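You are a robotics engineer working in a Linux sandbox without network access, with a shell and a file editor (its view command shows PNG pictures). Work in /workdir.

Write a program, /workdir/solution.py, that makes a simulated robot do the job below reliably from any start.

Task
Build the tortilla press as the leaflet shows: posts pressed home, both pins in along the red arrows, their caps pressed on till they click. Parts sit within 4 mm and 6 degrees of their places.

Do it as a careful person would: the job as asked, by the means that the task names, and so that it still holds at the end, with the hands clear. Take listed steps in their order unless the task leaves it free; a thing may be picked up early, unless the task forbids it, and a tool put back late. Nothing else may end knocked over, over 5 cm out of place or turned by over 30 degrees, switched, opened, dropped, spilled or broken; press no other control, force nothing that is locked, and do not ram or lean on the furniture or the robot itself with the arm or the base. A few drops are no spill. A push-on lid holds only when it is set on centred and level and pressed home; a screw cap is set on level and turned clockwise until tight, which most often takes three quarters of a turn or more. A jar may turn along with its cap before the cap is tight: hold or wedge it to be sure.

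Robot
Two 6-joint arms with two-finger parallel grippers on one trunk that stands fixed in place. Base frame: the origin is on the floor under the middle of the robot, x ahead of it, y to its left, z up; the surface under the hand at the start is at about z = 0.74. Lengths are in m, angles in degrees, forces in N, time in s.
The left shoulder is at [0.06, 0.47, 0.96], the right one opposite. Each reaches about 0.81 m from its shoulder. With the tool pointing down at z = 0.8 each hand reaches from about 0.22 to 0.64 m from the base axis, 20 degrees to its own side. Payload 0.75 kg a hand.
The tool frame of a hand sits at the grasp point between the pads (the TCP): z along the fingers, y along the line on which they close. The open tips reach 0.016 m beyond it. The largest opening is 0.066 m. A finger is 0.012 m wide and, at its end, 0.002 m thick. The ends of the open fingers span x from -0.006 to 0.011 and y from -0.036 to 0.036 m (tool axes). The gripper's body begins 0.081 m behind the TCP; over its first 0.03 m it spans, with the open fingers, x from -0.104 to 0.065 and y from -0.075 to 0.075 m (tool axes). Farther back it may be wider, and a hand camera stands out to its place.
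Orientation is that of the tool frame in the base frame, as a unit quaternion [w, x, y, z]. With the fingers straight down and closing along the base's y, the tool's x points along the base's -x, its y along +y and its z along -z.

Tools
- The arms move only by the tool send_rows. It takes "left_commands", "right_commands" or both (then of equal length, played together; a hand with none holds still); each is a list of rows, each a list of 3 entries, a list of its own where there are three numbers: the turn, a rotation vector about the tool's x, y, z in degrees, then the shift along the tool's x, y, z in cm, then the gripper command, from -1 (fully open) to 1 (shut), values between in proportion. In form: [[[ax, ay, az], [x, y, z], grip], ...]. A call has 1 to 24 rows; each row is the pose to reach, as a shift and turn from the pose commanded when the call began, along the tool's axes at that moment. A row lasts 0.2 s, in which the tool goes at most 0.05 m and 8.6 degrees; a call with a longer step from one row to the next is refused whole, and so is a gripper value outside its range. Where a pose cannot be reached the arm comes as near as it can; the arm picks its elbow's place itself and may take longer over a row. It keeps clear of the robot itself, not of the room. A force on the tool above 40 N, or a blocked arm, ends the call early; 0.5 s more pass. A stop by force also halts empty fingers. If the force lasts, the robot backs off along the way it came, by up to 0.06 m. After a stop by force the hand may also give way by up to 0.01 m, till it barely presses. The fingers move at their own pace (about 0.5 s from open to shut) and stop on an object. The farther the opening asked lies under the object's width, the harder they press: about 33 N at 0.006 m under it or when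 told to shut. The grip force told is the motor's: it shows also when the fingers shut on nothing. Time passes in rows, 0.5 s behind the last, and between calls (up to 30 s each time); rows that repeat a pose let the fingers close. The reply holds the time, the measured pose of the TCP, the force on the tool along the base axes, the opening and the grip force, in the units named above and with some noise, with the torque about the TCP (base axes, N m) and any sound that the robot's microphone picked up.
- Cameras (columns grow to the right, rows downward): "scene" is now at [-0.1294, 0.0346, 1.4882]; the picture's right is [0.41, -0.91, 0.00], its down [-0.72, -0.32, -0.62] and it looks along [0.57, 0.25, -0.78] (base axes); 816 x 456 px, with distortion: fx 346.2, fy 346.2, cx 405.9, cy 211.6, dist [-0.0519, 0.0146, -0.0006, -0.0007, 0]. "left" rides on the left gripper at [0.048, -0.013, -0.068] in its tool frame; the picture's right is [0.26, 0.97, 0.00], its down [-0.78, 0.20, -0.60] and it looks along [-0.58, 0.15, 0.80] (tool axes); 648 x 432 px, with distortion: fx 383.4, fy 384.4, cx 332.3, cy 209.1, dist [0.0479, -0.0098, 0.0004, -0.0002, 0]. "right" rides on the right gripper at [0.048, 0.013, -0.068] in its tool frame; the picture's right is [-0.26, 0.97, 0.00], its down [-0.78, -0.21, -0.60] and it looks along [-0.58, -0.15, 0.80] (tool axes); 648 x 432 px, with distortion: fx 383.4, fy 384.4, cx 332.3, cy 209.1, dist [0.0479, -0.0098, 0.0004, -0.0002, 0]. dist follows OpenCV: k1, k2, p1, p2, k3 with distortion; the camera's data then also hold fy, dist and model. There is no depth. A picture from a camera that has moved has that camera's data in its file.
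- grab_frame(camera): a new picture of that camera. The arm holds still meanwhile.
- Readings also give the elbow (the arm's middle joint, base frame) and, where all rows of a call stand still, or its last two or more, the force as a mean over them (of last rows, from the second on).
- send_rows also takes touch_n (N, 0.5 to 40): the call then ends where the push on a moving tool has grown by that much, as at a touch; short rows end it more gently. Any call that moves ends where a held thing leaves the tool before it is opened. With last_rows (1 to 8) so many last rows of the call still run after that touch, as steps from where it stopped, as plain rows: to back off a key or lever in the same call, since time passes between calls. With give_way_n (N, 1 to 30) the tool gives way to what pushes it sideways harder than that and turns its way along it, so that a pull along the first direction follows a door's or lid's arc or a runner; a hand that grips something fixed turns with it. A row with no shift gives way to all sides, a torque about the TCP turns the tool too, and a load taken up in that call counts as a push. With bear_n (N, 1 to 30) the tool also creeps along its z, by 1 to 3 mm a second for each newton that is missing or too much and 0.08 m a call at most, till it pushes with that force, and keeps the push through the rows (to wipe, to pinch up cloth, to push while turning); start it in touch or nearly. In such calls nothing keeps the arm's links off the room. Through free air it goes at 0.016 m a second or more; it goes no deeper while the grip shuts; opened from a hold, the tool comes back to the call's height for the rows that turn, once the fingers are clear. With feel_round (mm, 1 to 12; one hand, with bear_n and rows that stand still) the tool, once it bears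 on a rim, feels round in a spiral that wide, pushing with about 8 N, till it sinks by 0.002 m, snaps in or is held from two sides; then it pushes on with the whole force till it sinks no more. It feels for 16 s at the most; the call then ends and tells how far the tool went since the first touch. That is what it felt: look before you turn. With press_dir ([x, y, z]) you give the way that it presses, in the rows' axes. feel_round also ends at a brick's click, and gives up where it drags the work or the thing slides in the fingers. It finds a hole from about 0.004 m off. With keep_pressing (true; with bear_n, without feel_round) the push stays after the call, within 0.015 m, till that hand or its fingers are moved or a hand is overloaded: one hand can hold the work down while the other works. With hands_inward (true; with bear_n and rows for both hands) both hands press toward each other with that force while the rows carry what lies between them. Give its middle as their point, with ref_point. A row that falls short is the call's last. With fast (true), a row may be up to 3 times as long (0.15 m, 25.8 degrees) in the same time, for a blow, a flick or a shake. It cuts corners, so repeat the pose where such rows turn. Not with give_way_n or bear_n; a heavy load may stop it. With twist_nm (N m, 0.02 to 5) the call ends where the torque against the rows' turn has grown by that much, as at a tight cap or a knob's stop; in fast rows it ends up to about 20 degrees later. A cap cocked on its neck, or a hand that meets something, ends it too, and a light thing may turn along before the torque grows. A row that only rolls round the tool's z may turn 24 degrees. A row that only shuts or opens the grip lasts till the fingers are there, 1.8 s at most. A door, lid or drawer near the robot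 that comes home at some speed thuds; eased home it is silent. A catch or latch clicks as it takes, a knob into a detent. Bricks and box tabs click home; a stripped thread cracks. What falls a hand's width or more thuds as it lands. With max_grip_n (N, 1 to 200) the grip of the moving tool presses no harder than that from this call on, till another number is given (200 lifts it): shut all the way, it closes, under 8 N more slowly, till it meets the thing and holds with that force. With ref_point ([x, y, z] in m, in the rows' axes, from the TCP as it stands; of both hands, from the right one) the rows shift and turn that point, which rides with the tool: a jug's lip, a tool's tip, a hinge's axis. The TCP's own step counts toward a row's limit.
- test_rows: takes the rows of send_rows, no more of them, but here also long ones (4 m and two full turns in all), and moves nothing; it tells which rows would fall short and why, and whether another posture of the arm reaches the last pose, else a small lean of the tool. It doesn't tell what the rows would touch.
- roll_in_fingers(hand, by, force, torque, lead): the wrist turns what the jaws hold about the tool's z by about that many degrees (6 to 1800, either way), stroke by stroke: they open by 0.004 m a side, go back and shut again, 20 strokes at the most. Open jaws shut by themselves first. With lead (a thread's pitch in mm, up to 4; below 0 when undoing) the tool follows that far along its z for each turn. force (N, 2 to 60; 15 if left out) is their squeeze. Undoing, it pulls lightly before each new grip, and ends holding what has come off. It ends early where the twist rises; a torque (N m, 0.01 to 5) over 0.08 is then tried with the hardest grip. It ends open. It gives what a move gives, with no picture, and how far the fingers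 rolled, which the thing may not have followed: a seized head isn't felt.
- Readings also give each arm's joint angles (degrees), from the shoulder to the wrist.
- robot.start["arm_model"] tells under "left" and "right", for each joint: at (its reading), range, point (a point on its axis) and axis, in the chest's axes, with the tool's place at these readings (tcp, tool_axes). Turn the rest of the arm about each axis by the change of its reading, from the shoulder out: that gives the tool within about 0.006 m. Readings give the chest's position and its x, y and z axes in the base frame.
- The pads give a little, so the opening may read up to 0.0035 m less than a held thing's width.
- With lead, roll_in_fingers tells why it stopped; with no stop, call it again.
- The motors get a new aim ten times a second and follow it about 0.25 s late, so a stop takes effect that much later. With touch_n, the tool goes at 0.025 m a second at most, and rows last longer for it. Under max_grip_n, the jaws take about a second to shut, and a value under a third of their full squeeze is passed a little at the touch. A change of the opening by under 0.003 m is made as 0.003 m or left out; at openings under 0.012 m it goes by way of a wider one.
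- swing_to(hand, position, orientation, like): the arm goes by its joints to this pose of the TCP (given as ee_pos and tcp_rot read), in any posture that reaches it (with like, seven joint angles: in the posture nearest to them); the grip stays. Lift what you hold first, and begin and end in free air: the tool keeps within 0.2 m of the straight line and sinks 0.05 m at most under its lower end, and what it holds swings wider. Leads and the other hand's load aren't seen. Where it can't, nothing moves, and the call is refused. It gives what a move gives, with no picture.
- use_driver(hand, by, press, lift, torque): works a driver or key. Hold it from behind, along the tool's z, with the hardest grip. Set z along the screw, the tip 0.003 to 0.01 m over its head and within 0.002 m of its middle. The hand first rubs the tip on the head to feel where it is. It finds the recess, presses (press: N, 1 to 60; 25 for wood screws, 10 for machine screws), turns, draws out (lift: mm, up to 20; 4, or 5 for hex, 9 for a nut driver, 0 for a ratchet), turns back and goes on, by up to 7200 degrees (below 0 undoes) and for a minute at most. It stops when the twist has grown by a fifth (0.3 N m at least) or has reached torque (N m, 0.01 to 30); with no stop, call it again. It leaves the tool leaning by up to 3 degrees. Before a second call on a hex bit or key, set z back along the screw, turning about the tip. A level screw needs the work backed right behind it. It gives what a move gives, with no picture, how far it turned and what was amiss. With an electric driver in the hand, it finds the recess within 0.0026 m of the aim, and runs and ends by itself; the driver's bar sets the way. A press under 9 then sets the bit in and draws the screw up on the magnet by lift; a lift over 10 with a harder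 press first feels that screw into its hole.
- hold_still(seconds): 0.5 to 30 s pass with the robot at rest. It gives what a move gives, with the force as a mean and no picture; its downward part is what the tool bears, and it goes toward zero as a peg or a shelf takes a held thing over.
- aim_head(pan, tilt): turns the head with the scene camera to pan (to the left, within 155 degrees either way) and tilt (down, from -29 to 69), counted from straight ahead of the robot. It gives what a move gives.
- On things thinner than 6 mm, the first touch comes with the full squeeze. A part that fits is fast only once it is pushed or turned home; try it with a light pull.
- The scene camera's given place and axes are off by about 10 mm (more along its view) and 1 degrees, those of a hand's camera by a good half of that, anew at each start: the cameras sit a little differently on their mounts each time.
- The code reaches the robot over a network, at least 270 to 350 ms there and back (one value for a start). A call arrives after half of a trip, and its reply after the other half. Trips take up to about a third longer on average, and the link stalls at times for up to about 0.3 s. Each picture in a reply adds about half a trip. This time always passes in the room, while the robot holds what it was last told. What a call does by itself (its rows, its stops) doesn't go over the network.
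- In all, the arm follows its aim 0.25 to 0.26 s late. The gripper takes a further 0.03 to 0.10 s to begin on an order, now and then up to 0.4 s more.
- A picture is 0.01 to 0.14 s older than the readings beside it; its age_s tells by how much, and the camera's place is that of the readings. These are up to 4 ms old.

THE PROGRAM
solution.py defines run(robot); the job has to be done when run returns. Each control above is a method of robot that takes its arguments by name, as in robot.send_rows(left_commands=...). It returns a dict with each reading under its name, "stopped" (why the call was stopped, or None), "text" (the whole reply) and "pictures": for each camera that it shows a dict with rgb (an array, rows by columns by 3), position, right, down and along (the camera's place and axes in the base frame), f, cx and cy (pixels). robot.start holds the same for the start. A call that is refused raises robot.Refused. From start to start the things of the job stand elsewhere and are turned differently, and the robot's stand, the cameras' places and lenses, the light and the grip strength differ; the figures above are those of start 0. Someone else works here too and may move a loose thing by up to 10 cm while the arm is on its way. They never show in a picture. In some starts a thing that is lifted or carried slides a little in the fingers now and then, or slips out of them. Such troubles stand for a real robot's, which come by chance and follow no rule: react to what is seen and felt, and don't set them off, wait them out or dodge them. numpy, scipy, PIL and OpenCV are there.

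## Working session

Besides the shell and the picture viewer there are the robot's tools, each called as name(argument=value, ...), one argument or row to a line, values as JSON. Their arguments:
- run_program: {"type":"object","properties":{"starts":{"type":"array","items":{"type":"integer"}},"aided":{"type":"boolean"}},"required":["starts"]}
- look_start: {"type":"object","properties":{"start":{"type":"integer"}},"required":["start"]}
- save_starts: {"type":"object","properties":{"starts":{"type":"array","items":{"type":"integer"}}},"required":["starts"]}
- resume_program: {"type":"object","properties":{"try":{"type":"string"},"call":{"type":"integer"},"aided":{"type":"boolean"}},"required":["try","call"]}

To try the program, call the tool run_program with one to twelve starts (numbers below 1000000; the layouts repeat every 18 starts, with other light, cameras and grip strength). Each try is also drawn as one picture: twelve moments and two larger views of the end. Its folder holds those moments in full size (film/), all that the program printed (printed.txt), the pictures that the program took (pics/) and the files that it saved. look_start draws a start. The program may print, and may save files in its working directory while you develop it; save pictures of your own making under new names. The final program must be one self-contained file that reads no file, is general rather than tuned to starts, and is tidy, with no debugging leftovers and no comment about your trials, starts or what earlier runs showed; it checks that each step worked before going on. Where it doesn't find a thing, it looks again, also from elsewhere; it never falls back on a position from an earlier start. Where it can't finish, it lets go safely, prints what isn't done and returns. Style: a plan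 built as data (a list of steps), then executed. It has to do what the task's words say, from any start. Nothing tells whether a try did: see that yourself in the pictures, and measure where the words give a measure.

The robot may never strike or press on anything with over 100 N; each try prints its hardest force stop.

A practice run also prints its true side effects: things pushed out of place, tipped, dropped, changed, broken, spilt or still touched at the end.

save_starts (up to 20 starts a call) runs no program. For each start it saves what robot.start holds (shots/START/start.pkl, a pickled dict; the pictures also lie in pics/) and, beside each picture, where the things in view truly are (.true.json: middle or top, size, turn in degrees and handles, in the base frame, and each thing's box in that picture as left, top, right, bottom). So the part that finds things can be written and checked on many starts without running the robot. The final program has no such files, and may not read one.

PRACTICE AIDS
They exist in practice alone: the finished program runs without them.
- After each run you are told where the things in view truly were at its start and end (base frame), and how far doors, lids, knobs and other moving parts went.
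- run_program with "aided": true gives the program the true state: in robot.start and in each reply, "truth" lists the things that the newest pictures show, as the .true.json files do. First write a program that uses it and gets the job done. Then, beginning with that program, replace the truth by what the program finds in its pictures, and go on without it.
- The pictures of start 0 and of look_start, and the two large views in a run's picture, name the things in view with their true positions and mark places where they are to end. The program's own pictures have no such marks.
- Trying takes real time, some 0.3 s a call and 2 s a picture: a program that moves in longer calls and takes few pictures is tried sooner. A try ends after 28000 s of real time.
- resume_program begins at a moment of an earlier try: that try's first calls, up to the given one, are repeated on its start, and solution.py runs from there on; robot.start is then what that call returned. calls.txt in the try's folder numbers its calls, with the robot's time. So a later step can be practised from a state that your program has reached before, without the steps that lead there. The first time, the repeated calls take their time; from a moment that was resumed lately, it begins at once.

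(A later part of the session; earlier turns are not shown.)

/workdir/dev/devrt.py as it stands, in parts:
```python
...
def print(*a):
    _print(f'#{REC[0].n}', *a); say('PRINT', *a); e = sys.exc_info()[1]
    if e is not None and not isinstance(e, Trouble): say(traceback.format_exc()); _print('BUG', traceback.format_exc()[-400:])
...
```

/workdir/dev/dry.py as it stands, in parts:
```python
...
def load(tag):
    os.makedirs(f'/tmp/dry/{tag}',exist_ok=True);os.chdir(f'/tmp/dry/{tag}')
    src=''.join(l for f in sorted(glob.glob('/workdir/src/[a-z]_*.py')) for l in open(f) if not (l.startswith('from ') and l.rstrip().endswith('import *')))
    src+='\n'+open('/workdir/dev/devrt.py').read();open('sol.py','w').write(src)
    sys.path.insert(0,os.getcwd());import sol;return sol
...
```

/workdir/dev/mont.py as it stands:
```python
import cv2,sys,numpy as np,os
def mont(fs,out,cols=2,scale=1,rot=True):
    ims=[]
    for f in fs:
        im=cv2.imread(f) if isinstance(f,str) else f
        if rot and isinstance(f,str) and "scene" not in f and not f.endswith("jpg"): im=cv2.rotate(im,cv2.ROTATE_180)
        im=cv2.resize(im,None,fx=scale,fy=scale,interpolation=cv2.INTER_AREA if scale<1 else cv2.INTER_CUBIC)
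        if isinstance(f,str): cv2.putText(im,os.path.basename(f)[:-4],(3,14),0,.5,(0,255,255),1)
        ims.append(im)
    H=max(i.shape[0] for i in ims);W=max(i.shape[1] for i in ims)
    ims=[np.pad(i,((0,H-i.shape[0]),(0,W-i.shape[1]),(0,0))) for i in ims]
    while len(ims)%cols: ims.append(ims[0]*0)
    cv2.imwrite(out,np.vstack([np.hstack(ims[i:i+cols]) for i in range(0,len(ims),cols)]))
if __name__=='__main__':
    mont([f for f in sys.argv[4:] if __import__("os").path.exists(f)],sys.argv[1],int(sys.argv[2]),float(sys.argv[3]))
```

run_program(
  starts=[76,56,59,61,63,64,66,67,68,69,73,74],
  aided=true,
)

```text
start 76: the program ran to its end; ended at 1158 s after 637 calls; force stops 0; side effects: none; picture: runs/018_start76/film.png
truly, at the start (base frame, m): tortilla press base middle [0.42, -0.069, 0.757], turned -89.0 degrees; press plate middle [0.418, 0.137, 0.761], turned -82.0 degrees; lever middle [0.415, 0.313, 0.751], turned -77.0 degrees; steel pin middle [0.288, -0.318, 0.757], turned 5.0 degrees; steel pin middle [0.24, -0.323, 0.757], turned 5.0 degrees; short post middle [0.401, -0.259, 0.75], turned -74.0 degrees; short post middle [0.563, -0.38, 0.75], turned -147.0 degrees; tall post middle [0.493, -0.225, 0.75], turned -7.0 degrees; tall post middle [0.416, -0.407, 0.75], turned -109.0 degrees; red cap middle [0.296, -0.412, 0.756], turned 5.0 degrees; red cap middle [0.249, -0.416, 0.756], turned 5.0 degrees; pin rest middle [0.267, -0.346, 0.748], turned -85.0 degrees
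truly, at the end (base frame, m): tortilla press base middle [0.384, -0.046, 0.757], turned -83.0 degrees; press plate middle [0.405, -0.044, 0.795], turned -83.0 degrees; lever middle [0.399, -0.043, 0.827], turned -83.0 degrees; steel pin middle [0.495, -0.032, 0.804], turned 7.0 degrees; steel pin middle [0.272, -0.059, 0.826], turned 7.0 degrees; short post middle [0.492, -0.004, 0.788], turned -84.0 degrees; short post middle [0.498, -0.062, 0.788], turned -84.0 degrees; tall post middle [0.269, -0.03, 0.799], turned -83.0 degrees; tall post middle [0.276, -0.087, 0.799], turned -83.0 degrees; red cap middle [0.501, -0.082, 0.804], turned 7.0 degrees; red cap middle [0.278, -0.109, 0.827], turned 6.0 degrees; pin rest middle [0.264, -0.347, 0.748], turned -85.0 degrees
#637 The press is built.

start 56: the program ran to its end; ended at 1249 s after 709 calls; force stops 0; side effects: none; picture: runs/018_start56/film.png
truly, at the start (base frame, m): tortilla press base middle [0.358, 0.042, 0.757], turned -91.0 degrees; press plate middle [0.419, 0.237, 0.761], turned -91.0 degrees; lever middle [0.42, 0.402, 0.751], turned 84.0 degrees; steel pin middle [0.282, -0.194, 0.757], turned 15.0 degrees; steel pin middle [0.235, -0.206, 0.757], turned 15.0 degrees; short post middle [0.399, -0.195, 0.75], turned -126.0 degrees; short post middle [0.504, -0.246, 0.75], turned -83.0 degrees; tall post middle [0.412, -0.303, 0.75], turned 149.0 degrees; tall post middle [0.472, -0.114, 0.75], turned -67.0 degrees; red cap middle [0.306, -0.285, 0.756], turned 15.0 degrees; red cap middle [0.259, -0.297, 0.756], turned 15.0 degrees; pin rest middle [0.266, -0.225, 0.748], turned -75.0 degrees; leaflet middle [0.733, -0.055, 0.873], turned -91.0 degrees
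truly, at the end (base frame, m): tortilla press base middle [0.379, 0.017, 0.757], turned -103.0 degrees; press plate middle [0.399, 0.013, 0.795], turned -103.0 degrees; lever middle [0.394, 0.015, 0.827], turned -102.0 degrees; steel pin middle [0.488, -0.008, 0.804], turned 167.0 degrees; steel pin middle [0.269, 0.041, 0.826], turned -13.0 degrees; short post middle [0.482, -0.036, 0.788], turned -103.0 degrees; short post middle [0.494, 0.021, 0.788], turned -103.0 degrees; tall post middle [0.263, 0.014, 0.799], turned -103.0 degrees; tall post middle [0.276, 0.07, 0.799], turned -103.0 degrees; red cap middle [0.477, -0.056, 0.804], turned -13.0 degrees; red cap middle [0.258, -0.008, 0.826], turned 167.0 degrees; pin rest middle [0.266, -0.225, 0.748], turned -75.0 degrees
#709 The press is built.

start 59: the program ran to its end; ended at 1153 s after 635 calls; force stops 0; side effects: none; picture: runs/018_start59/film.png
truly, at the start (base frame, m): tortilla press base middle [0.45, 0.079, 0.757], turned -96.0 degrees; press plate middle [0.451, 0.285, 0.761], turned -90.0 degrees; lever middle [0.433, 0.479, 0.751], turned -75.0 degrees; steel pin middle [0.341, -0.129, 0.757], turned -3.0 degrees; steel pin middle [0.293, -0.126, 0.757], turned -3.0 degrees; short post middle [0.285, -0.343, 0.75], turned 122.0 degrees; short post middle [0.527, -0.165, 0.75], turned -59.0 degrees; tall post middle [0.649, -0.152, 0.75], turned -164.0 degrees; tall post middle [0.484, -0.074, 0.75], turned -153.0 degrees; red cap middle [0.336, -0.223, 0.756], turned -3.0 degrees; red cap middle [0.288, -0.22, 0.756], turned -3.0 degrees; pin rest middle [0.316, -0.154, 0.748], turned -93.0 degrees; leaflet middle [0.74, 0.125, 0.873], turned -96.0 degrees
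truly, at the end (base frame, m): tortilla press base middle [0.376, 0.03, 0.757], turned -97.0 degrees; press plate middle [0.397, 0.027, 0.795], turned -97.0 degrees; lever middle [0.391, 0.028, 0.827], turned -96.0 degrees; steel pin middle [0.487, 0.017, 0.804], turned -7.0 degrees; steel pin middle [0.265, 0.042, 0.826], turned -6.0 degrees; short post middle [0.491, 0.045, 0.788], turned -97.0 degrees; short post middle [0.484, -0.012, 0.788], turned -97.0 degrees; tall post middle [0.261, 0.014, 0.799], turned 83.0 degrees; tall post middle [0.268, 0.072, 0.799], turned -97.0 degrees; red cap middle [0.481, -0.033, 0.804], turned -7.0 degrees; red cap middle [0.259, -0.008, 0.826], turned 174.0 degrees
#44 bring the base within reach: the base is not where it was
#50 bring the base within reach: the base lies otherwise than expected
#635 The press is built.

start 61: the program ran to its end; ended at 1246 s after 671 calls; force stops 0; side effects: none; picture: runs/018_start61/film.png
truly, at the start (base frame, m): tortilla press base middle [0.442, -0.034, 0.757], turned -101.0 degrees; press plate middle [0.512, 0.202, 0.761], turned -90.0 degrees; lever middle [0.459, 0.385, 0.751], turned -95.0 degrees; steel pin middle [0.487, -0.229, 0.757], turned 10.0 degrees; steel pin middle [0.439, -0.238, 0.757], turned 10.0 degrees; short post middle [0.294, -0.401, 0.75], turned -114.0 degrees; short post middle [0.586, -0.215, 0.75], turned 24.0 degrees; tall post middle [0.338, -0.274, 0.75], turned 59.0 degrees; tall post middle [0.639, -0.405, 0.75], turned 161.0 degrees; red cap middle [0.504, -0.322, 0.756], turned 10.0 degrees; red cap middle [0.457, -0.33, 0.756], turned 10.0 degrees; pin rest middle [0.468, -0.259, 0.748], turned -80.0 degrees
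truly, at the end (base frame, m): tortilla press base middle [0.377, -0.025, 0.757], turned -103.0 degrees; press plate middle [0.398, -0.029, 0.795], turned -103.0 degrees; lever middle [0.392, -0.028, 0.827], turned -103.0 degrees; steel pin middle [0.267, 0.0, 0.826], turned -13.0 degrees; steel pin middle [0.486, -0.05, 0.804], turned -14.0 degrees; short post middle [0.493, -0.022, 0.788], turned -103.0 degrees; short post middle [0.479, -0.078, 0.788], turned -104.0 degrees; tall post middle [0.274, 0.029, 0.799], turned -103.0 degrees; tall post middle [0.261, -0.028, 0.799], turned 77.0 degrees; red cap middle [0.256, -0.049, 0.826], turned 167.0 degrees; red cap middle [0.474, -0.099, 0.804], turned -14.0 degrees
#671 The press is built.

start 63: the program ran to its end; ended at 1244 s after 668 calls; force stops 0; side effects: none; picture: runs/018_start63/film.png
truly, at the start (base frame, m): tortilla press base middle [0.526, -0.047, 0.757], turned 89.0 degrees; press plate middle [0.452, 0.201, 0.761], turned 94.0 degrees; lever middle [0.573, 0.355, 0.751], turned -88.0 degrees; steel pin middle [0.342, -0.244, 0.757], turned -1.0 degrees; steel pin middle [0.294, -0.244, 0.757], turned -1.0 degrees; short post middle [0.464, -0.196, 0.75], turned 55.0 degrees; short post middle [0.633, -0.203, 0.75], turned -107.0 degrees; tall post middle [0.542, -0.198, 0.75], turned 57.0 degrees; tall post middle [0.562, -0.377, 0.75], turned 89.0 degrees; red cap middle [0.341, -0.338, 0.756], turned -1.0 degrees; red cap middle [0.293, -0.338, 0.756], turned -1.0 degrees; pin rest middle [0.318, -0.27, 0.748], turned -91.0 degrees
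truly, at the end (base frame, m): tortilla press base middle [0.368, -0.003, 0.757], turned 72.0 degrees; press plate middle [0.348, 0.004, 0.795], turned 72.0 degrees; lever middle [0.353, 0.002, 0.827], turned 72.0 degrees; steel pin middle [0.474, -0.036, 0.826], turned -18.0 degrees; steel pin middle [0.26, 0.031, 0.804], turned 163.0 degrees; short post middle [0.27, 0.059, 0.788], turned -107.0 degrees; short post middle [0.252, 0.004, 0.788], turned 72.0 degrees; tall post middle [0.483, -0.009, 0.799], turned -108.0 degrees; tall post middle [0.466, -0.064, 0.799], turned -108.0 degrees; red cap middle [0.49, 0.011, 0.826], turned 162.0 degrees; red cap middle [0.275, 0.078, 0.804], turned -17.0 degrees; pin rest middle [0.317, -0.27, 0.748], turned -90.0 degrees
#668 The press is built.

start 64: the program ran to its end; ended at 1254 s after 674 calls; force stops 0; side effects: none; picture: runs/018_start64/film.png
truly, at the start (base frame, m): tortilla press base middle [0.542, -0.054, 0.757], turned -100.0 degrees; press plate middle [0.586, 0.206, 0.761], turned 156.0 degrees; lever middle [0.59, 0.388, 0.751], turned -83.0 degrees; steel pin middle [0.421, -0.265, 0.757], turned -17.0 degrees; steel pin middle [0.375, -0.251, 0.757], turned -17.0 degrees; short post middle [0.667, -0.348, 0.75], turned 13.0 degrees; short post middle [0.535, -0.339, 0.75], turned -1.0 degrees; tall post middle [0.529, -0.227, 0.75], turned 168.0 degrees; tall post middle [0.661, -0.244, 0.75], turned -156.0 degrees; red cap middle [0.394, -0.355, 0.756], turned -17.0 degrees; red cap middle [0.348, -0.341, 0.756], turned -17.0 degrees; pin rest middle [0.391, -0.283, 0.748], turned -107.0 degrees
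truly, at the end (base frame, m): tortilla press base middle [0.409, -0.018, 0.757], turned -101.0 degrees; press plate middle [0.43, -0.022, 0.795], turned -102.0 degrees; lever middle [0.424, -0.02, 0.827], turned -101.0 degrees; steel pin middle [0.299, 0.002, 0.826], turned -11.0 degrees; steel pin middle [0.519, -0.041, 0.804], turned 168.0 degrees; short post middle [0.514, -0.068, 0.788], turned -101.0 degrees; short post middle [0.525, -0.012, 0.788], turned -101.0 degrees; tall post middle [0.305, 0.032, 0.799], turned -101.0 degrees; tall post middle [0.294, -0.025, 0.799], turned -101.0 degrees; red cap middle [0.289, -0.047, 0.826], turned 168.0 degrees; red cap middle [0.509, -0.09, 0.804], turned -12.0 degrees; pin rest middle [0.386, -0.282, 0.748], turned -108.0 degrees
#674 The press is built.

start 66: the program ran to its end; ended at 1073 s after 598 calls; force stops 0; side effects: none; picture: runs/018_start66/film.png
truly, at the start (base frame, m): tortilla press base middle [0.411, 0.021, 0.757], turned -91.0 degrees; press plate middle [0.496, 0.238, 0.761], turned -81.0 degrees; lever middle [0.51, 0.428, 0.751], turned -82.0 degrees; steel pin middle [0.412, -0.149, 0.757], turned 15.0 degrees; steel pin middle [0.366, -0.161, 0.757], turned 15.0 degrees; short post middle [0.492, -0.341, 0.75], turned 3.0 degrees; short post middle [0.385, -0.372, 0.75], turned 116.0 degrees; tall post middle [0.254, -0.166, 0.75], turned -77.0 degrees; tall post middle [0.665, -0.19, 0.75], turned 21.0 degrees; red cap middle [0.436, -0.24, 0.756], turned 15.0 degrees; red cap middle [0.39, -0.252, 0.756], turned 15.0 degrees; pin rest middle [0.396, -0.18, 0.748], turned -75.0 degrees; leaflet middle [0.76, 0.093, 0.873], turned -91.0 degrees
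truly, at the end (base frame, m): tortilla press base middle [0.41, 0.02, 0.757], turned -91.0 degrees; press plate middle [0.431, 0.02, 0.795], turned -90.0 degrees; lever middle [0.426, 0.019, 0.827], turned -91.0 degrees; steel pin middle [0.522, 0.018, 0.804], turned 179.0 degrees; steel pin middle [0.298, 0.02, 0.826], turned 179.0 degrees; short post middle [0.522, -0.011, 0.788], turned -90.0 degrees; short post middle [0.522, 0.047, 0.788], turned 89.0 degrees; tall post middle [0.298, -0.008, 0.799], turned -90.0 degrees; tall post middle [0.298, 0.05, 0.799], turned -90.0 degrees; red cap middle [0.297, -0.03, 0.826], turned 179.0 degrees; red cap middle [0.521, -0.032, 0.804], turned -1.0 degrees
#598 The press is built.

start 67: the program ran to its end; ended at 1327 s after 748 calls; force stops 0; side effects: none; picture: runs/018_start67/film.png
truly, at the start (base frame, m): tortilla press base middle [0.376, -0.049, 0.757], turned -106.0 degrees; press plate middle [0.355, 0.207, 0.761], turned -98.0 degrees; lever middle [0.392, 0.418, 0.751], turned -62.0 degrees; steel pin middle [0.365, -0.259, 0.757], turned -6.0 degrees; steel pin middle [0.317, -0.254, 0.757], turned -6.0 degrees; short post middle [0.449, -0.247, 0.75], turned 167.0 degrees; short post middle [0.469, -0.45, 0.75], turned -171.0 degrees; tall post middle [0.361, -0.453, 0.75], turned -177.0 degrees; tall post middle [0.564, -0.284, 0.75], turned 131.0 degrees; red cap middle [0.354, -0.352, 0.756], turned -6.0 degrees; red cap middle [0.306, -0.347, 0.756], turned -6.0 degrees; pin rest middle [0.339, -0.282, 0.748], turned -96.0 degrees
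truly, at the end (base frame, m): tortilla press base middle [0.375, -0.014, 0.757], turned -83.0 degrees; press plate middle [0.396, -0.009, 0.795], turned -84.0 degrees; lever middle [0.39, -0.011, 0.827], turned -82.0 degrees; steel pin middle [0.264, -0.029, 0.826], turned 7.0 degrees; steel pin middle [0.486, 0.0, 0.804], turned 7.0 degrees; short post middle [0.49, -0.029, 0.788], turned -83.0 degrees; short post middle [0.483, 0.029, 0.788], turned -83.0 degrees; tall post middle [0.26, 0.001, 0.799], turned -83.0 degrees; tall post middle [0.268, -0.056, 0.799], turned -83.0 degrees; red cap middle [0.492, -0.05, 0.804], turned 7.0 degrees; red cap middle [0.27, -0.078, 0.826], turned 7.0 degrees; pin rest middle [0.34, -0.283, 0.748], turned -97.0 degrees
#748 The press is built.

start 68: the program ran to its end; ended at 1212 s after 677 calls; force stops 0; side effects: none; picture: runs/018_start68/film.png
truly, at the start (base frame, m): tortilla press base middle [0.349, 0.084, 0.757], turned -93.0 degrees; press plate middle [0.391, 0.286, 0.761], turned -91.0 degrees; lever middle [0.419, 0.524, 0.751], turned -40.0 degrees; steel pin middle [0.285, -0.167, 0.757], turned 2.0 degrees; steel pin middle [0.237, -0.169, 0.757], turned 2.0 degrees; short post middle [0.578, -0.008, 0.75], turned 17.0 degrees; short post middle [0.323, -0.058, 0.75], turned 0.0 degrees; tall post middle [0.484, -0.212, 0.75], turned -19.0 degrees; tall post middle [0.43, -0.1, 0.75], turned -170.0 degrees; red cap middle [0.288, -0.261, 0.756], turned 2.0 degrees; red cap middle [0.24, -0.262, 0.756], turned 2.0 degrees; pin rest middle [0.263, -0.194, 0.748], turned -88.0 degrees
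truly, at the end (base frame, m): tortilla press base middle [0.373, 0.004, 0.757], turned -90.0 degrees; press plate middle [0.394, 0.005, 0.795], turned -91.0 degrees; lever middle [0.389, 0.004, 0.827], turned -90.0 degrees; steel pin middle [0.486, 0.003, 0.804], turned -1.0 degrees; steel pin middle [0.262, 0.004, 0.826], turned 180.0 degrees; short post middle [0.485, -0.026, 0.788], turned -90.0 degrees; short post middle [0.485, 0.032, 0.788], turned -90.0 degrees; tall post middle [0.261, 0.033, 0.799], turned -90.0 degrees; tall post middle [0.261, -0.025, 0.799], turned -90.0 degrees; red cap middle [0.485, -0.047, 0.804], turned -1.0 degrees; red cap middle [0.262, -0.046, 0.826], turned 0.0 degrees; pin rest middle [0.263, -0.195, 0.748], turned -89.0 degrees
#677 The press is built.

start 69: the program ran to its end; ended at 1339 s after 736 calls; force stops 0; side effects: none; picture: runs/018_start69/film.png
truly, at the start (base frame, m): tortilla press base middle [0.492, 0.063, 0.757], turned 98.0 degrees; press plate middle [0.489, 0.279, 0.761], turned -88.0 degrees; lever middle [0.478, 0.464, 0.751], turned -86.0 degrees; steel pin middle [0.352, -0.126, 0.757], turned 18.0 degrees; steel pin middle [0.306, -0.141, 0.757], turned 18.0 degrees; short post middle [0.514, -0.127, 0.75], turned 172.0 degrees; short post middle [0.495, -0.264, 0.75], turned -92.0 degrees; tall post middle [0.618, -0.255, 0.75], turned 128.0 degrees; tall post middle [0.411, -0.356, 0.75], turned -134.0 degrees; red cap middle [0.381, -0.215, 0.756], turned 18.0 degrees; red cap middle [0.336, -0.23, 0.756], turned 18.0 degrees; pin rest middle [0.338, -0.158, 0.748], turned -72.0 degrees; leaflet middle [0.789, 0.098, 0.873], turned -92.0 degrees
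truly, at the end (base frame, m): tortilla press base middle [0.382, 0.034, 0.757], turned 90.0 degrees; press plate middle [0.361, 0.034, 0.795], turned 91.0 degrees; lever middle [0.368, 0.033, 0.827], turned 91.0 degrees; steel pin middle [0.495, 0.036, 0.826], turned -180.0 degrees; steel pin middle [0.271, 0.034, 0.804], turned -179.0 degrees; short post middle [0.271, 0.005, 0.788], turned -90.0 degrees; short post middle [0.27, 0.063, 0.788], turned -90.0 degrees; tall post middle [0.495, 0.006, 0.799], turned -89.0 degrees; tall post middle [0.494, 0.064, 0.799], turned -89.0 degrees; red cap middle [0.27, 0.084, 0.804], turned 1.0 degrees; red cap middle [0.494, 0.086, 0.826], turned 0.0 degrees
#736 The press is built.

start 73: the program ran to its end; ended at 1250 s after 662 calls; force stops 0; side effects: none; picture: runs/018_start73/film.png
truly, at the start (base frame, m): tortilla press base middle [0.349, -0.064, 0.757], turned -94.0 degrees; press plate middle [0.358, 0.216, 0.761], turned -68.0 degrees; lever middle [0.409, 0.444, 0.751], turned 115.0 degrees; steel pin middle [0.294, -0.268, 0.757], turned -6.0 degrees; steel pin middle [0.246, -0.263, 0.757], turned -6.0 degrees; short post middle [0.395, -0.359, 0.75], turned 118.0 degrees; short post middle [0.331, -0.473, 0.75], turned -136.0 degrees; tall post middle [0.412, -0.258, 0.75], turned -28.0 degrees; tall post middle [0.656, -0.211, 0.75], turned -18.0 degrees; red cap middle [0.284, -0.362, 0.756], turned -6.0 degrees; red cap middle [0.236, -0.356, 0.756], turned -6.0 degrees; pin rest middle [0.268, -0.291, 0.748], turned -96.0 degrees; leaflet middle [0.712, 0.088, 0.873], turned -89.0 degrees
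truly, at the end (base frame, m): tortilla press base middle [0.376, -0.008, 0.757], turned -90.0 degrees; press plate middle [0.396, -0.008, 0.795], turned -89.0 degrees; lever middle [0.391, -0.008, 0.827], turned -89.0 degrees; steel pin middle [0.488, -0.008, 0.804], turned 0.0 degrees; steel pin middle [0.264, -0.009, 0.826], turned 1.0 degrees; short post middle [0.487, 0.022, 0.788], turned -89.0 degrees; short post middle [0.488, -0.036, 0.788], turned -90.0 degrees; tall post middle [0.263, 0.02, 0.799], turned -90.0 degrees; tall post middle [0.264, -0.038, 0.799], turned -89.0 degrees; red cap middle [0.487, -0.058, 0.804], turned 0.0 degrees; red cap middle [0.264, -0.059, 0.826], turned -180.0 degrees; pin rest middle [0.266, -0.292, 0.748], turned -97.0 degrees
#24 bring the base within reach: the base lies otherwise than expected
#30 bring the base within reach: the base lies otherwise than expected
#307 plate: the plate slipped out of the left hand
#317 plate: the plate slipped out of the left hand
#662 The press is built.

start 74: the program ran to its end; ended at 1235 s after 664 calls; force stops 0; side effects: press lever pin cap is still touched; picture: runs/018_start74/film.png
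truly, at the start (base frame, m): tortilla press base middle [0.358, 0.042, 0.757], turned -91.0 degrees; press plate middle [0.419, 0.237, 0.761], turned -91.0 degrees; lever middle [0.42, 0.402, 0.751], turned 84.0 degrees; steel pin middle [0.282, -0.194, 0.757], turned 15.0 degrees; steel pin middle [0.235, -0.206, 0.757], turned 15.0 degrees; short post middle [0.399, -0.195, 0.75], turned -126.0 degrees; short post middle [0.504, -0.246, 0.75], turned -83.0 degrees; tall post middle [0.412, -0.303, 0.75], turned 149.0 degrees; tall post middle [0.472, -0.114, 0.75], turned -67.0 degrees; red cap middle [0.306, -0.285, 0.756], turned 15.0 degrees; red cap middle [0.259, -0.297, 0.756], turned 15.0 degrees; pin rest middle [0.266, -0.225, 0.748], turned -75.0 degrees; leaflet middle [0.733, -0.055, 0.873], turned -91.0 degrees
truly, at the end (base frame, m): tortilla press base middle [0.385, -0.008, 0.757], turned -93.0 degrees; press plate middle [0.406, -0.01, 0.795], turned -93.0 degrees; lever middle [0.401, -0.01, 0.827], turned -93.0 degrees; steel pin middle [0.497, -0.014, 0.804], turned -3.0 degrees; steel pin middle [0.274, -0.003, 0.826], turned -4.0 degrees; short post middle [0.496, -0.043, 0.788], turned -93.0 degrees; short post middle [0.499, 0.015, 0.788], turned -93.0 degrees; tall post middle [0.272, -0.031, 0.799], turned -93.0 degrees; tall post middle [0.275, 0.027, 0.799], turned -93.0 degrees; red cap middle [0.494, -0.064, 0.804], turned -3.0 degrees; red cap middle [0.27, -0.087, 0.827], turned -158.0 degrees; pin rest middle [0.262, -0.226, 0.748], turned -76.0 degrees
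#589 lever cap: the cap is not where it should be
#598 lever cap: the cap is not where it should be
#625 lever cap: the cap is not where it should be
#634 lever cap: the cap is not where it should be
#644 lever cap: the cap is not where it should be
#652 lever cap: the cap is not where it should be
#662 lever cap: the cap is not where it should be
#664 clear the hands: there is no room to set the cap aside
#664 clear the hands: there is no room to set the cap aside
#664 clear the hands: there is no room to set the cap aside
#664 clear the hands: there is no room to set the cap aside
#664 clear the hands: there is no room to set the cap aside
#664 clear the hands: there is no room to set the cap aside
#664 clear the hands: there is no room to set the cap aside
#664 Not done: lever cap, look the press over
```

```bash
cd /workdir; W=190 dev/lg 018_start74 560 664 'scene .*(True|unseen)|unseen|< route|< picks|> confirm|> back_off|take_view True|< settle|(post|plate|lever) ?[12]?: True' | head -120
```

```text
#560 < advance (0.049 1.5) met -0.0 out 48.5 aside 1.3 deg 0.1 [-48.5 1.2 0.3 -0. -0. 0.1] left p [285.9 148.2 830.5] F [-0.3, -0.3, -1.0] op 0.0212 
#561 < advance (0.031 1.5) met 0.0 out 30.7 aside 1.3 deg 0.1 [-30.7 1.2 -0. -0. 0.1 0.] left p [282.1 130.7 830.8] F [-1.2, 1.2, 0.7] op 0.0212 
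#562 < advance (0.016 1.5) met -0.0 out 15.2 aside 1.5 deg 0.1 [-15.2 1.3 0.6 0. 0. 0.1] left p [278.6 115.7 830.2] F [-2.1, 0.3, 0.3] op 0.0212 
#563 < advance (0.0015 1.5) met 0.0 out 1.3 aside 1.3 deg 0.3 [-1.3 0.7 0.5 0. -0.2 0.2] left p [276.3 101.9 830.1] F [-0.9, 1.0, -1.9] op 0.0212 
#563 > finish lever pin (right left) 0.009
#563 > let_go left base
#564 < push [0. 0. 0.65] left p [276.4 101.8 830.2] F [-0.3, 0.4, -1.4] op 0.0212 
#569 right base: True seen 255 sh 0.96 su 0 [0.1 -0. 0.1 0.2 -0.1 0.] err [-6.3 5. -0.4]
#569 right pin 1: True seen 44 sh 0.91 su 1 [1. 0.4 0.4 0. -0.2 0.3] err [-6.3 4.4 0.2]
#569 left pin 1: True seen 89 sh 0.80 su 1 [0.1 -0.1 0.5 0. 0.2 0.2] err [-6.3 4.4 0.]
#569 < inspect out 0.2 aside 0.8 deg 0.3 [-0.2 0.1 0.4 -0. -0.1 0.3] 
#569 ======== 11 lever cap t=1036.1 cpu=113
#569 > begin cap[41. -112. 87.] (right)
#569 > take_stock
#573 scene cap 1: False seen 16 sh 0.52 su 0 [0. 0. 0. -0. 0. 0.] err [0.5 3.5 0.3]
#573 > centre_base 9
#573 > offer (cap 1) cap[41. -112. 87.] (right)
#573 > bring (cap 1) cap[41. -112. 87.] (right)
#573 < placings right cap 1 0.5 n 11 
#573 > pick_for (cap 1) {right}
#573 > pick right cap 1 G[21. 0. 9. -0. -150. -0.] [241. -300. 755. -0. 0. 28.] [38. 23. 112. 5. 74. 7.]
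#573 > close_on right cap 1 G[21. 0. 9. -0. -150. -0.] [38. 23. 112. 5. 74. 7.]
#576 right cap 1: True seen 51 sh 0.81 su 3 [0.6 1.2 -1.4 -0.8 0.1 -11.7] err [-4.1 2.4 -1.8]
#578 right cap 1: True seen 70 sh 0.82 su 1 [0.5 0.2 -0.2 0. -0.1 -0.7] err [-4. 2.5 -2.]
#581 < hold right p [260.8 -293. 763.3] F [2.5, 2.0, 1.9] op 0.0192 off [-0.4 -0. -0.5 -0. -0.5 0.] 
#583 right cap 1: True seen 55 sh 0.83 su 1 [-0.1 -0.2 1.6 -0. 0. -0.] err [-4.6 3.6 -0.8]
#583 < placings right cap 1 0.9 n 1 
#585 right base: True seen 133 sh 0.92 su 1 [0.5 -0.2 -0.4 0.1 0.1 -0.] err [-6.2 5. -0.4]
#585 right pin 1: False seen 26 sh 0.55 su 0 [-0. 0.1 0. 0. 0. 0.1] err [-6.3 4.1 0.]
#585 right cap 1: True seen 56 sh 0.85 su 1 [0.1 -0.1 0.6 -0. -0.9 -0.1] err [-5.5 4.4 -0.9]
#585 < inspect out 40.8 aside 13.5 deg 1.8 [40.8 -4.7 12.6 0. -1.7 -0.4] 
#589 left base: True seen 79 sh 0.69 su 6 [-0.7 2.5 1.4 0.3 0.1 0.2] err [-6. 4.9 -0.4]
#589 left pin 1: True seen 26 sh 0.91 su 5 [0.2 0.2 1.1 0. 0.2 -0.2] err [-6.3 4.1 -0.1]
#589 left cap 1: False seen 54 sh 0.25 su 3 [1. -0.7 0.5 0. -1.1 -0.1] err [-5.8 6.2 -0.7]
#589 PRINT lever cap: the cap is not where it should be
#589 > recover
#590 > begin cap[41. -112. 87.] (right)
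#590 > take_stock
#592 > centre_base 2.25
#592 > offer (cap 1) cap[41. -112. 87.] (right)
#592 > bring (cap 1) cap[41. -112. 87.] (right)
#592 < placings right cap 1 0.5 n 11 
#592 < placings right cap 1 0.9 n 1 
#595 right base: True seen 85 sh 1.00 su 0 [0. 0. 0. -0. 0. -0.1] err [-6.1 4.9 -0.4]
#595 right pin 1: True seen 36 sh 0.90 su 1 [-1.3 0.2 0. 0. 0. 0.3] err [-6.2 5.4 0.]
#595 right cap 1: True seen 56 sh 0.86 su 1 [0.2 0.2 0.4 0. -0.8 -0.2] err [-5.9 3.7 -1.5]
#595 < inspect out 34.6 aside 33.2 deg 0.6 [34.6 -6.1 32.7 -0. 0.3 0.5] 
#598 left base: True seen 49 sh 0.80 su 0 [0.2 -0.1 -0. 0.1 -0. -0.1] err [-6.2 4.8 -0.3]
#598 left pin 1: True seen 30 sh 0.73 su 1 [0.5 0. 0.4 -0. 0.1 -0.] err [-6.4 4.6 0.1]
#598 left cap 1: False seen 43 sh 0.29 su 0 [0.3 -0.2 0. 0. -0.2 -0.] err [-5.5 4.6 -1.6]
#598 PRINT lever cap: the cap is not where it should be
#598 > recover
#599 > begin cap[41. -112. 87.] (right)
#599 > take_stock
#601 > centre_base 1.286
#601 < best_slide 0.5526 
#601 < best_slide 0.5526 
#601 > slide_base [..] left G[34. -112. 96. 0. -180. 0.] [67. 32. 73. -0. 75. -35.]
#601 > stand_aside right
#602 > close_on left base G[34. -112. 96. 0. -180. 0.] [67. 32. 73. -0. 75. -35.]
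#605 left base: True seen 79 sh 1.00 su 1 [-0.3 0.9 0.1 0.1 0. 0.] err [-6.2 4.8 -0.3]
#607 left base: True seen 61 sh 1.00 su 0 [-0.2 0.1 -0.2 0.1 0. -0.] err [-6.2 4.8 -0.3]
#613 < push [0. 0. 0.] left p [266.4 -38.5 830.2] F [3.5, -7.3, 1.7] op 0.0314 
#617 left base: True seen 63 sh 1.00 su 6 [-2.3 1.8 -0.2 0.1 0.1 -2.7] err [-4.8 5.4 -0.]
#617 > take_stock
#619 > offer (cap 1) cap[41. -112. 87.] (right)
#619 > bring (cap 1) cap[41. -112. 87.] (right)
#619 < placings right cap 1 0.3 n 14 cpu 1.0
#619 < placings right cap 1 0.9 n 1 
#621 right base: True seen 97 sh 1.00 su 0 [-0.1 0. 0. -0. 0. -0.1] err [-5.2 5. -0.1]
#621 right pin 1: True seen 38 sh 0.73 su 2 [-0.9 -0.1 -0.3 0. 0.2 0.1] err [-6.7 4.8 0.7]
#621 right cap 1: True seen 56 sh 0.87 su 0 [0.1 0.1 0.2 0. 0.1 -0.] err [-5.4 3.6 -1.2]
#621 < inspect out 37.5 aside 27.8 deg 0.2 [37.5 -6.3 27.1 0. 0.2 -0.] 
#625 left base: True seen 312 sh 0.87 su 38 [-4.3 5. 3. 1.8 0.4 0.8] err [-5. 5.2 0.1]
#625 left pin 1: True seen 49 sh 0.93 su 1 [0.4 0.1 0.2 0. -0. -0.1] err [-6.7 4.7 0.7]
#625 left cap 1: False seen 42 sh 0.28 su 1 [0.5 -0.3 0.5 0. -0.2 -0.] err [-5.1 4.9 -0.8]
#625 PRINT lever cap: the cap is not where it should be
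#625 > recover
#626 > begin cap[41. -112. 87.] (right)
#626 > take_stock
#628 > centre_base 0.9
#628 > offer (cap 1) cap[41. -112. 87.] (right)
#628 > bring (cap 1) cap[41. -112. 87.] (right)
#628 < placings right cap 1 0.3 n 14 cpu 1.1
#628 < placings right cap 1 0.9 n 1 
#631 right base: True seen 92 sh 1.00 su 0 [-0.3 -0.1 0. -0. 0. -0.] err [-5.2 5.1 0.1]
#631 right pin 1: True seen 38 sh 0.75 su 0 [-0. -0. 0.1 -0. -0. -0.] err [-6.8 4.6 0.6]
#631 right cap 1: True seen 56 sh 0.85 su 0 [0.1 0.1 0.1 0. -0.1 0.] err [-5.5 4. -1.3]
#631 < inspect out 35.1 aside 29.9 deg 0.6 [35.1 -7.1 29.1 -0. 0.2 0.6] 
#634 left base: True seen 68 sh 0.80 su 22 [4.6 -3.4 0.3 0.4 -0.1 -0.6] err [-5.6 5. 0.3]
#634 left pin 1: True seen 36 sh 0.87 su 0 [0. -0. 0.1 0. 0.1 -0.] err [-7.4 4.6 0.8]
#634 left cap 1: False seen 42 sh 0.27 su 0 [0. -0.1 -0.1 0. 0.2 -0.] err [-5.7 4.3 -1.2]
#634 PRINT lever cap: the cap is not where it should be
#634 > recover
#635 > begin cap[41. -112. 87.] (right)
#635 > take_stock
#637 > centre_base 0.6923
#637 > offer (cap 1) cap[41. -112. 87.] (right)
#637 > bring (cap 1) cap[41. -112. 87.] (right)
#637 < placings right cap 1 0.3 n 14 cpu 1.1
#637 < placings right cap 1 0.9 n 1 
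#641 right base: True seen 98 sh 1.00 su 0 [-0.2 0.2 -0. 0. 0. 0.] err [-5.7 5. 0.3]
#641 right pin 1: True seen 38 sh 0.72 su 0 [-0.2 -0. -0. -0. 0. 0.] err [-7.3 4.5 0.8]
#641 right cap 1: True seen 56 sh 0.82 su 0 [0.2 -0.1 -0.1 -0. -0.6 -0.2] err [-6.4 4.2 -1.5]
#641 < inspect out 38.0 aside 28.6 deg 0.3 [38. -8.8 27.2 0. -0.3 0.1] 
#644 left base: True seen 193 sh 0.77 su 4 [-0.9 2.3 0.8 0.1 -0. 0.2] err [-5.6 5. 0.3]
#644 left pin 1: True seen 15 sh 0.78 su 1 [0.1 0.1 0.2 0. -0.2 0.1] err [-7.3 4.5 0.6]
#644 left cap 1: False seen 39 sh 0.25 su 0 [0.2 -0. 0. -0. -0.2 -0.] err [-5.6 4.8 -0.6]
#644 PRINT lever cap: the cap is not where it should be
#644 > recover
#645 > begin cap[41. -112. 87.] (right)
#645 > take_stock
#647 > centre_base 0.5625
#647 > offer (cap 1) cap[41. -112. 87.] (right)
#647 > bring (cap 1) cap[41. -112. 87.] (right)
#647 < placings right cap 1 0.3 n 14 
#647 < placings right cap 1 0.9 n 1 
#649 right base: True seen 108 sh 1.00 su 0 [-0.3 -0.1 0.1 -0. 0. 0.] err [-5.6 5. 0.3]
#649 right pin 1: True seen 27 sh 0.80 su 1 [-0.4 -0.1 -0.2 0. 0.1 -0.] err [-7.3 4.6 0.6]
#649 right cap 1: True seen 56 sh 0.84 su 0 [0. 0.1 0.1 0. 0.1 -0.1] err [-6. 3.4 -1.]
```

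```bash
cd /workdir; d=$(ls -d runs/018_start74); python3 dev/mont.py /tmp/m.jpg 3 0.8 $d/v0573.jpg $d/v0576.jpg $d/v0578.jpg $d/v0583.jpg $d/v0589.jpg $d/v0598.jpg; python3 - <<'EOF'
import pickle
L=pickle.load(open('/workdir/runs/018_start74/log.pkl','rb'))
last=None
for i,(n,k,r) in enumerate(L):
    if isinstance(r,dict) and r.get('truth') and (n=='grab_frame' or i==0):
        c=[(x['name'],x['centre'],x['yaw']) for x in r['truth'] if 'cap' in x['name'] and x['centre'][2]<0.775]
        if c and c!=last: print(i,c); last=c
EOF
sed -n 120,192p src/b_shapes.py
```

```text
0 [('red cap', [0.306, -0.285, 0.756], 15.0), ('red cap', [0.259, -0.297, 0.756], 15.0)]
348 [('red cap', [0.304, -0.285, 0.756], 15.0), ('red cap', [0.258, -0.297, 0.756], 15.0)]
413 [('red cap', [0.257, -0.297, 0.756], 15.0)]
516 [('red cap', [0.255, -0.298, 0.756], 15.0)]

TABLE = 0.74
DECK = 0.034
SOCKET_X, SOCKET_Y, TENON = 0.029, 0.112, 0.020
POST_HEIGHT = {'short post': 0.048, 'tall post': 0.070}
POST_HOLE = {'short post': 0.031, 'tall post': 0.053}
RIB_TOP, SHAFT, HEAD, CAP, KNOB = 0.042, 0.094, 0.014, 0.020, 0.011


def base_shape():
    shape = Shape().loft([rect(0.085, 0.138, 0), rect(0.085, 0.138, DECK)], OAK, 0.003)
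    half = [(-0.0803, 0.0035), (-0.0603, 0.0035), (-0.0603, 0.010)]
    arrow = np.array([(x, y, DECK) for x, y in half + [(-0.0452, 0)] + [(x, -y) for x, y in half[::-1]]])
    for y, length in ((SOCKET_Y, 0.0145), (-SOCKET_Y, 0.0115)):
        for x in (-SOCKET_X, SOCKET_X):
            shape.outline(rect(0.0105, length, DECK, y) + (x, 0, 0), Z, OPENING, OAK)
        shape.outline(arrow + (0, y, 0), Z, MARK, RED)
    return shape.done()


def post_shape(kind, body, tenon, stuff):
    shape = Shape().loft([rect(0.01, body, 0), rect(0.01, body, POST_HEIGHT[kind])], stuff)
    shape.loft([rect(0.008, tenon - 0.002, -TENON), rect(0.01, tenon, 0.002 - TENON), rect(0.01, tenon, 0)], stuff)
    return shape.bore(0.01, 0, POST_HOLE[kind], stuff).done()


def plate_shape():
    shape = Shape().loft([rect(w, w, z) for w, z in ((0.0838, 0), (0.085, 0.0012), (0.085, 0.0188), (0.0838, 0.02))], OAK, 0.003)
    shape.loft([section(0.018, y, 0.02, RIB_TOP) for y in (-0.07, 0.127)], OAK)
    return shape.bore(0.018, SOCKET_Y, POST_HOLE['short post'], OAK).done()


def lever_shape():
    shape = Shape().loft([section(w, y, 0, 0.022) for w, y in ((0.018, -0.015), (0.018, 0.17), (0.012, 0.214))], PINE)
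    shape.loft([section(w, y, 0, 0.022) for w, y in ((0.012, 0.214), (0.012, 0.2635), (0.007, 0.27))], PINE)
    return shape.bore(0.018, 0, 0.011, PINE).done()


def knob(x0, x1, bevel0, bevel1):
    return [disc(x0, KNOB - bevel0), disc(x0 + bevel0, KNOB), disc(x1 - bevel1, KNOB), disc(x1, KNOB - bevel1)]


def pin_shape():
    shape = Shape().loft(knob(-HEAD, 0, 0.0016, 0.0006), BLACK)
    return shape.loft([disc(0, 0.0049), disc(SHAFT - 0.002, 0.0049), disc(SHAFT, 0.0029)], STEEL).done()


def cap_shape():
    return Shape().loft(knob(0, CAP, 0.0006, 0.0016), RED).outline(disc(0, BORE), -X, OPENING, RED).done()


def rest_shape():
    shape = Shape().loft([rect(0.088, 0.046, 0), rect(0.088, 0.046, 0.004)], PINE, 0.003)
    edges = len(shape.rows)
    for y in (-0.024, 0.024):
        for x0, x1, half, top in ((-0.054, -0.046, 0.011, 0.016), (0.002, 0.010, 0.011, 0.016), (0.055, 0.083, 0.012, 0.0078)):
            shape.loft([ring(x0, x1, y - half, y + half, z) for z in (0.004, top)], PINE, 0.01)
    del shape.rows[edges:]
    return shape.done()


SHAPES = {
    'base': base_shape(),
    'plate': plate_shape(),
    'lever': lever_shape(),
    'rest': rest_shape(),
    'short post': post_shape('short post', 0.018, 0.014, WALNUT),
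    'tall post': post_shape('tall post', 0.016, 0.011, PINE),
    'pin': pin_shape(),
    'cap': cap_shape(),
}
ON_REST = {f'{kind} {i + 1}': (kind, shift(x, y, 0.0163)) for kind, x in (('pin', -0.066), ('cap', 0.058))
           for i, y in enumerate((-0.024, 0.024))}
```

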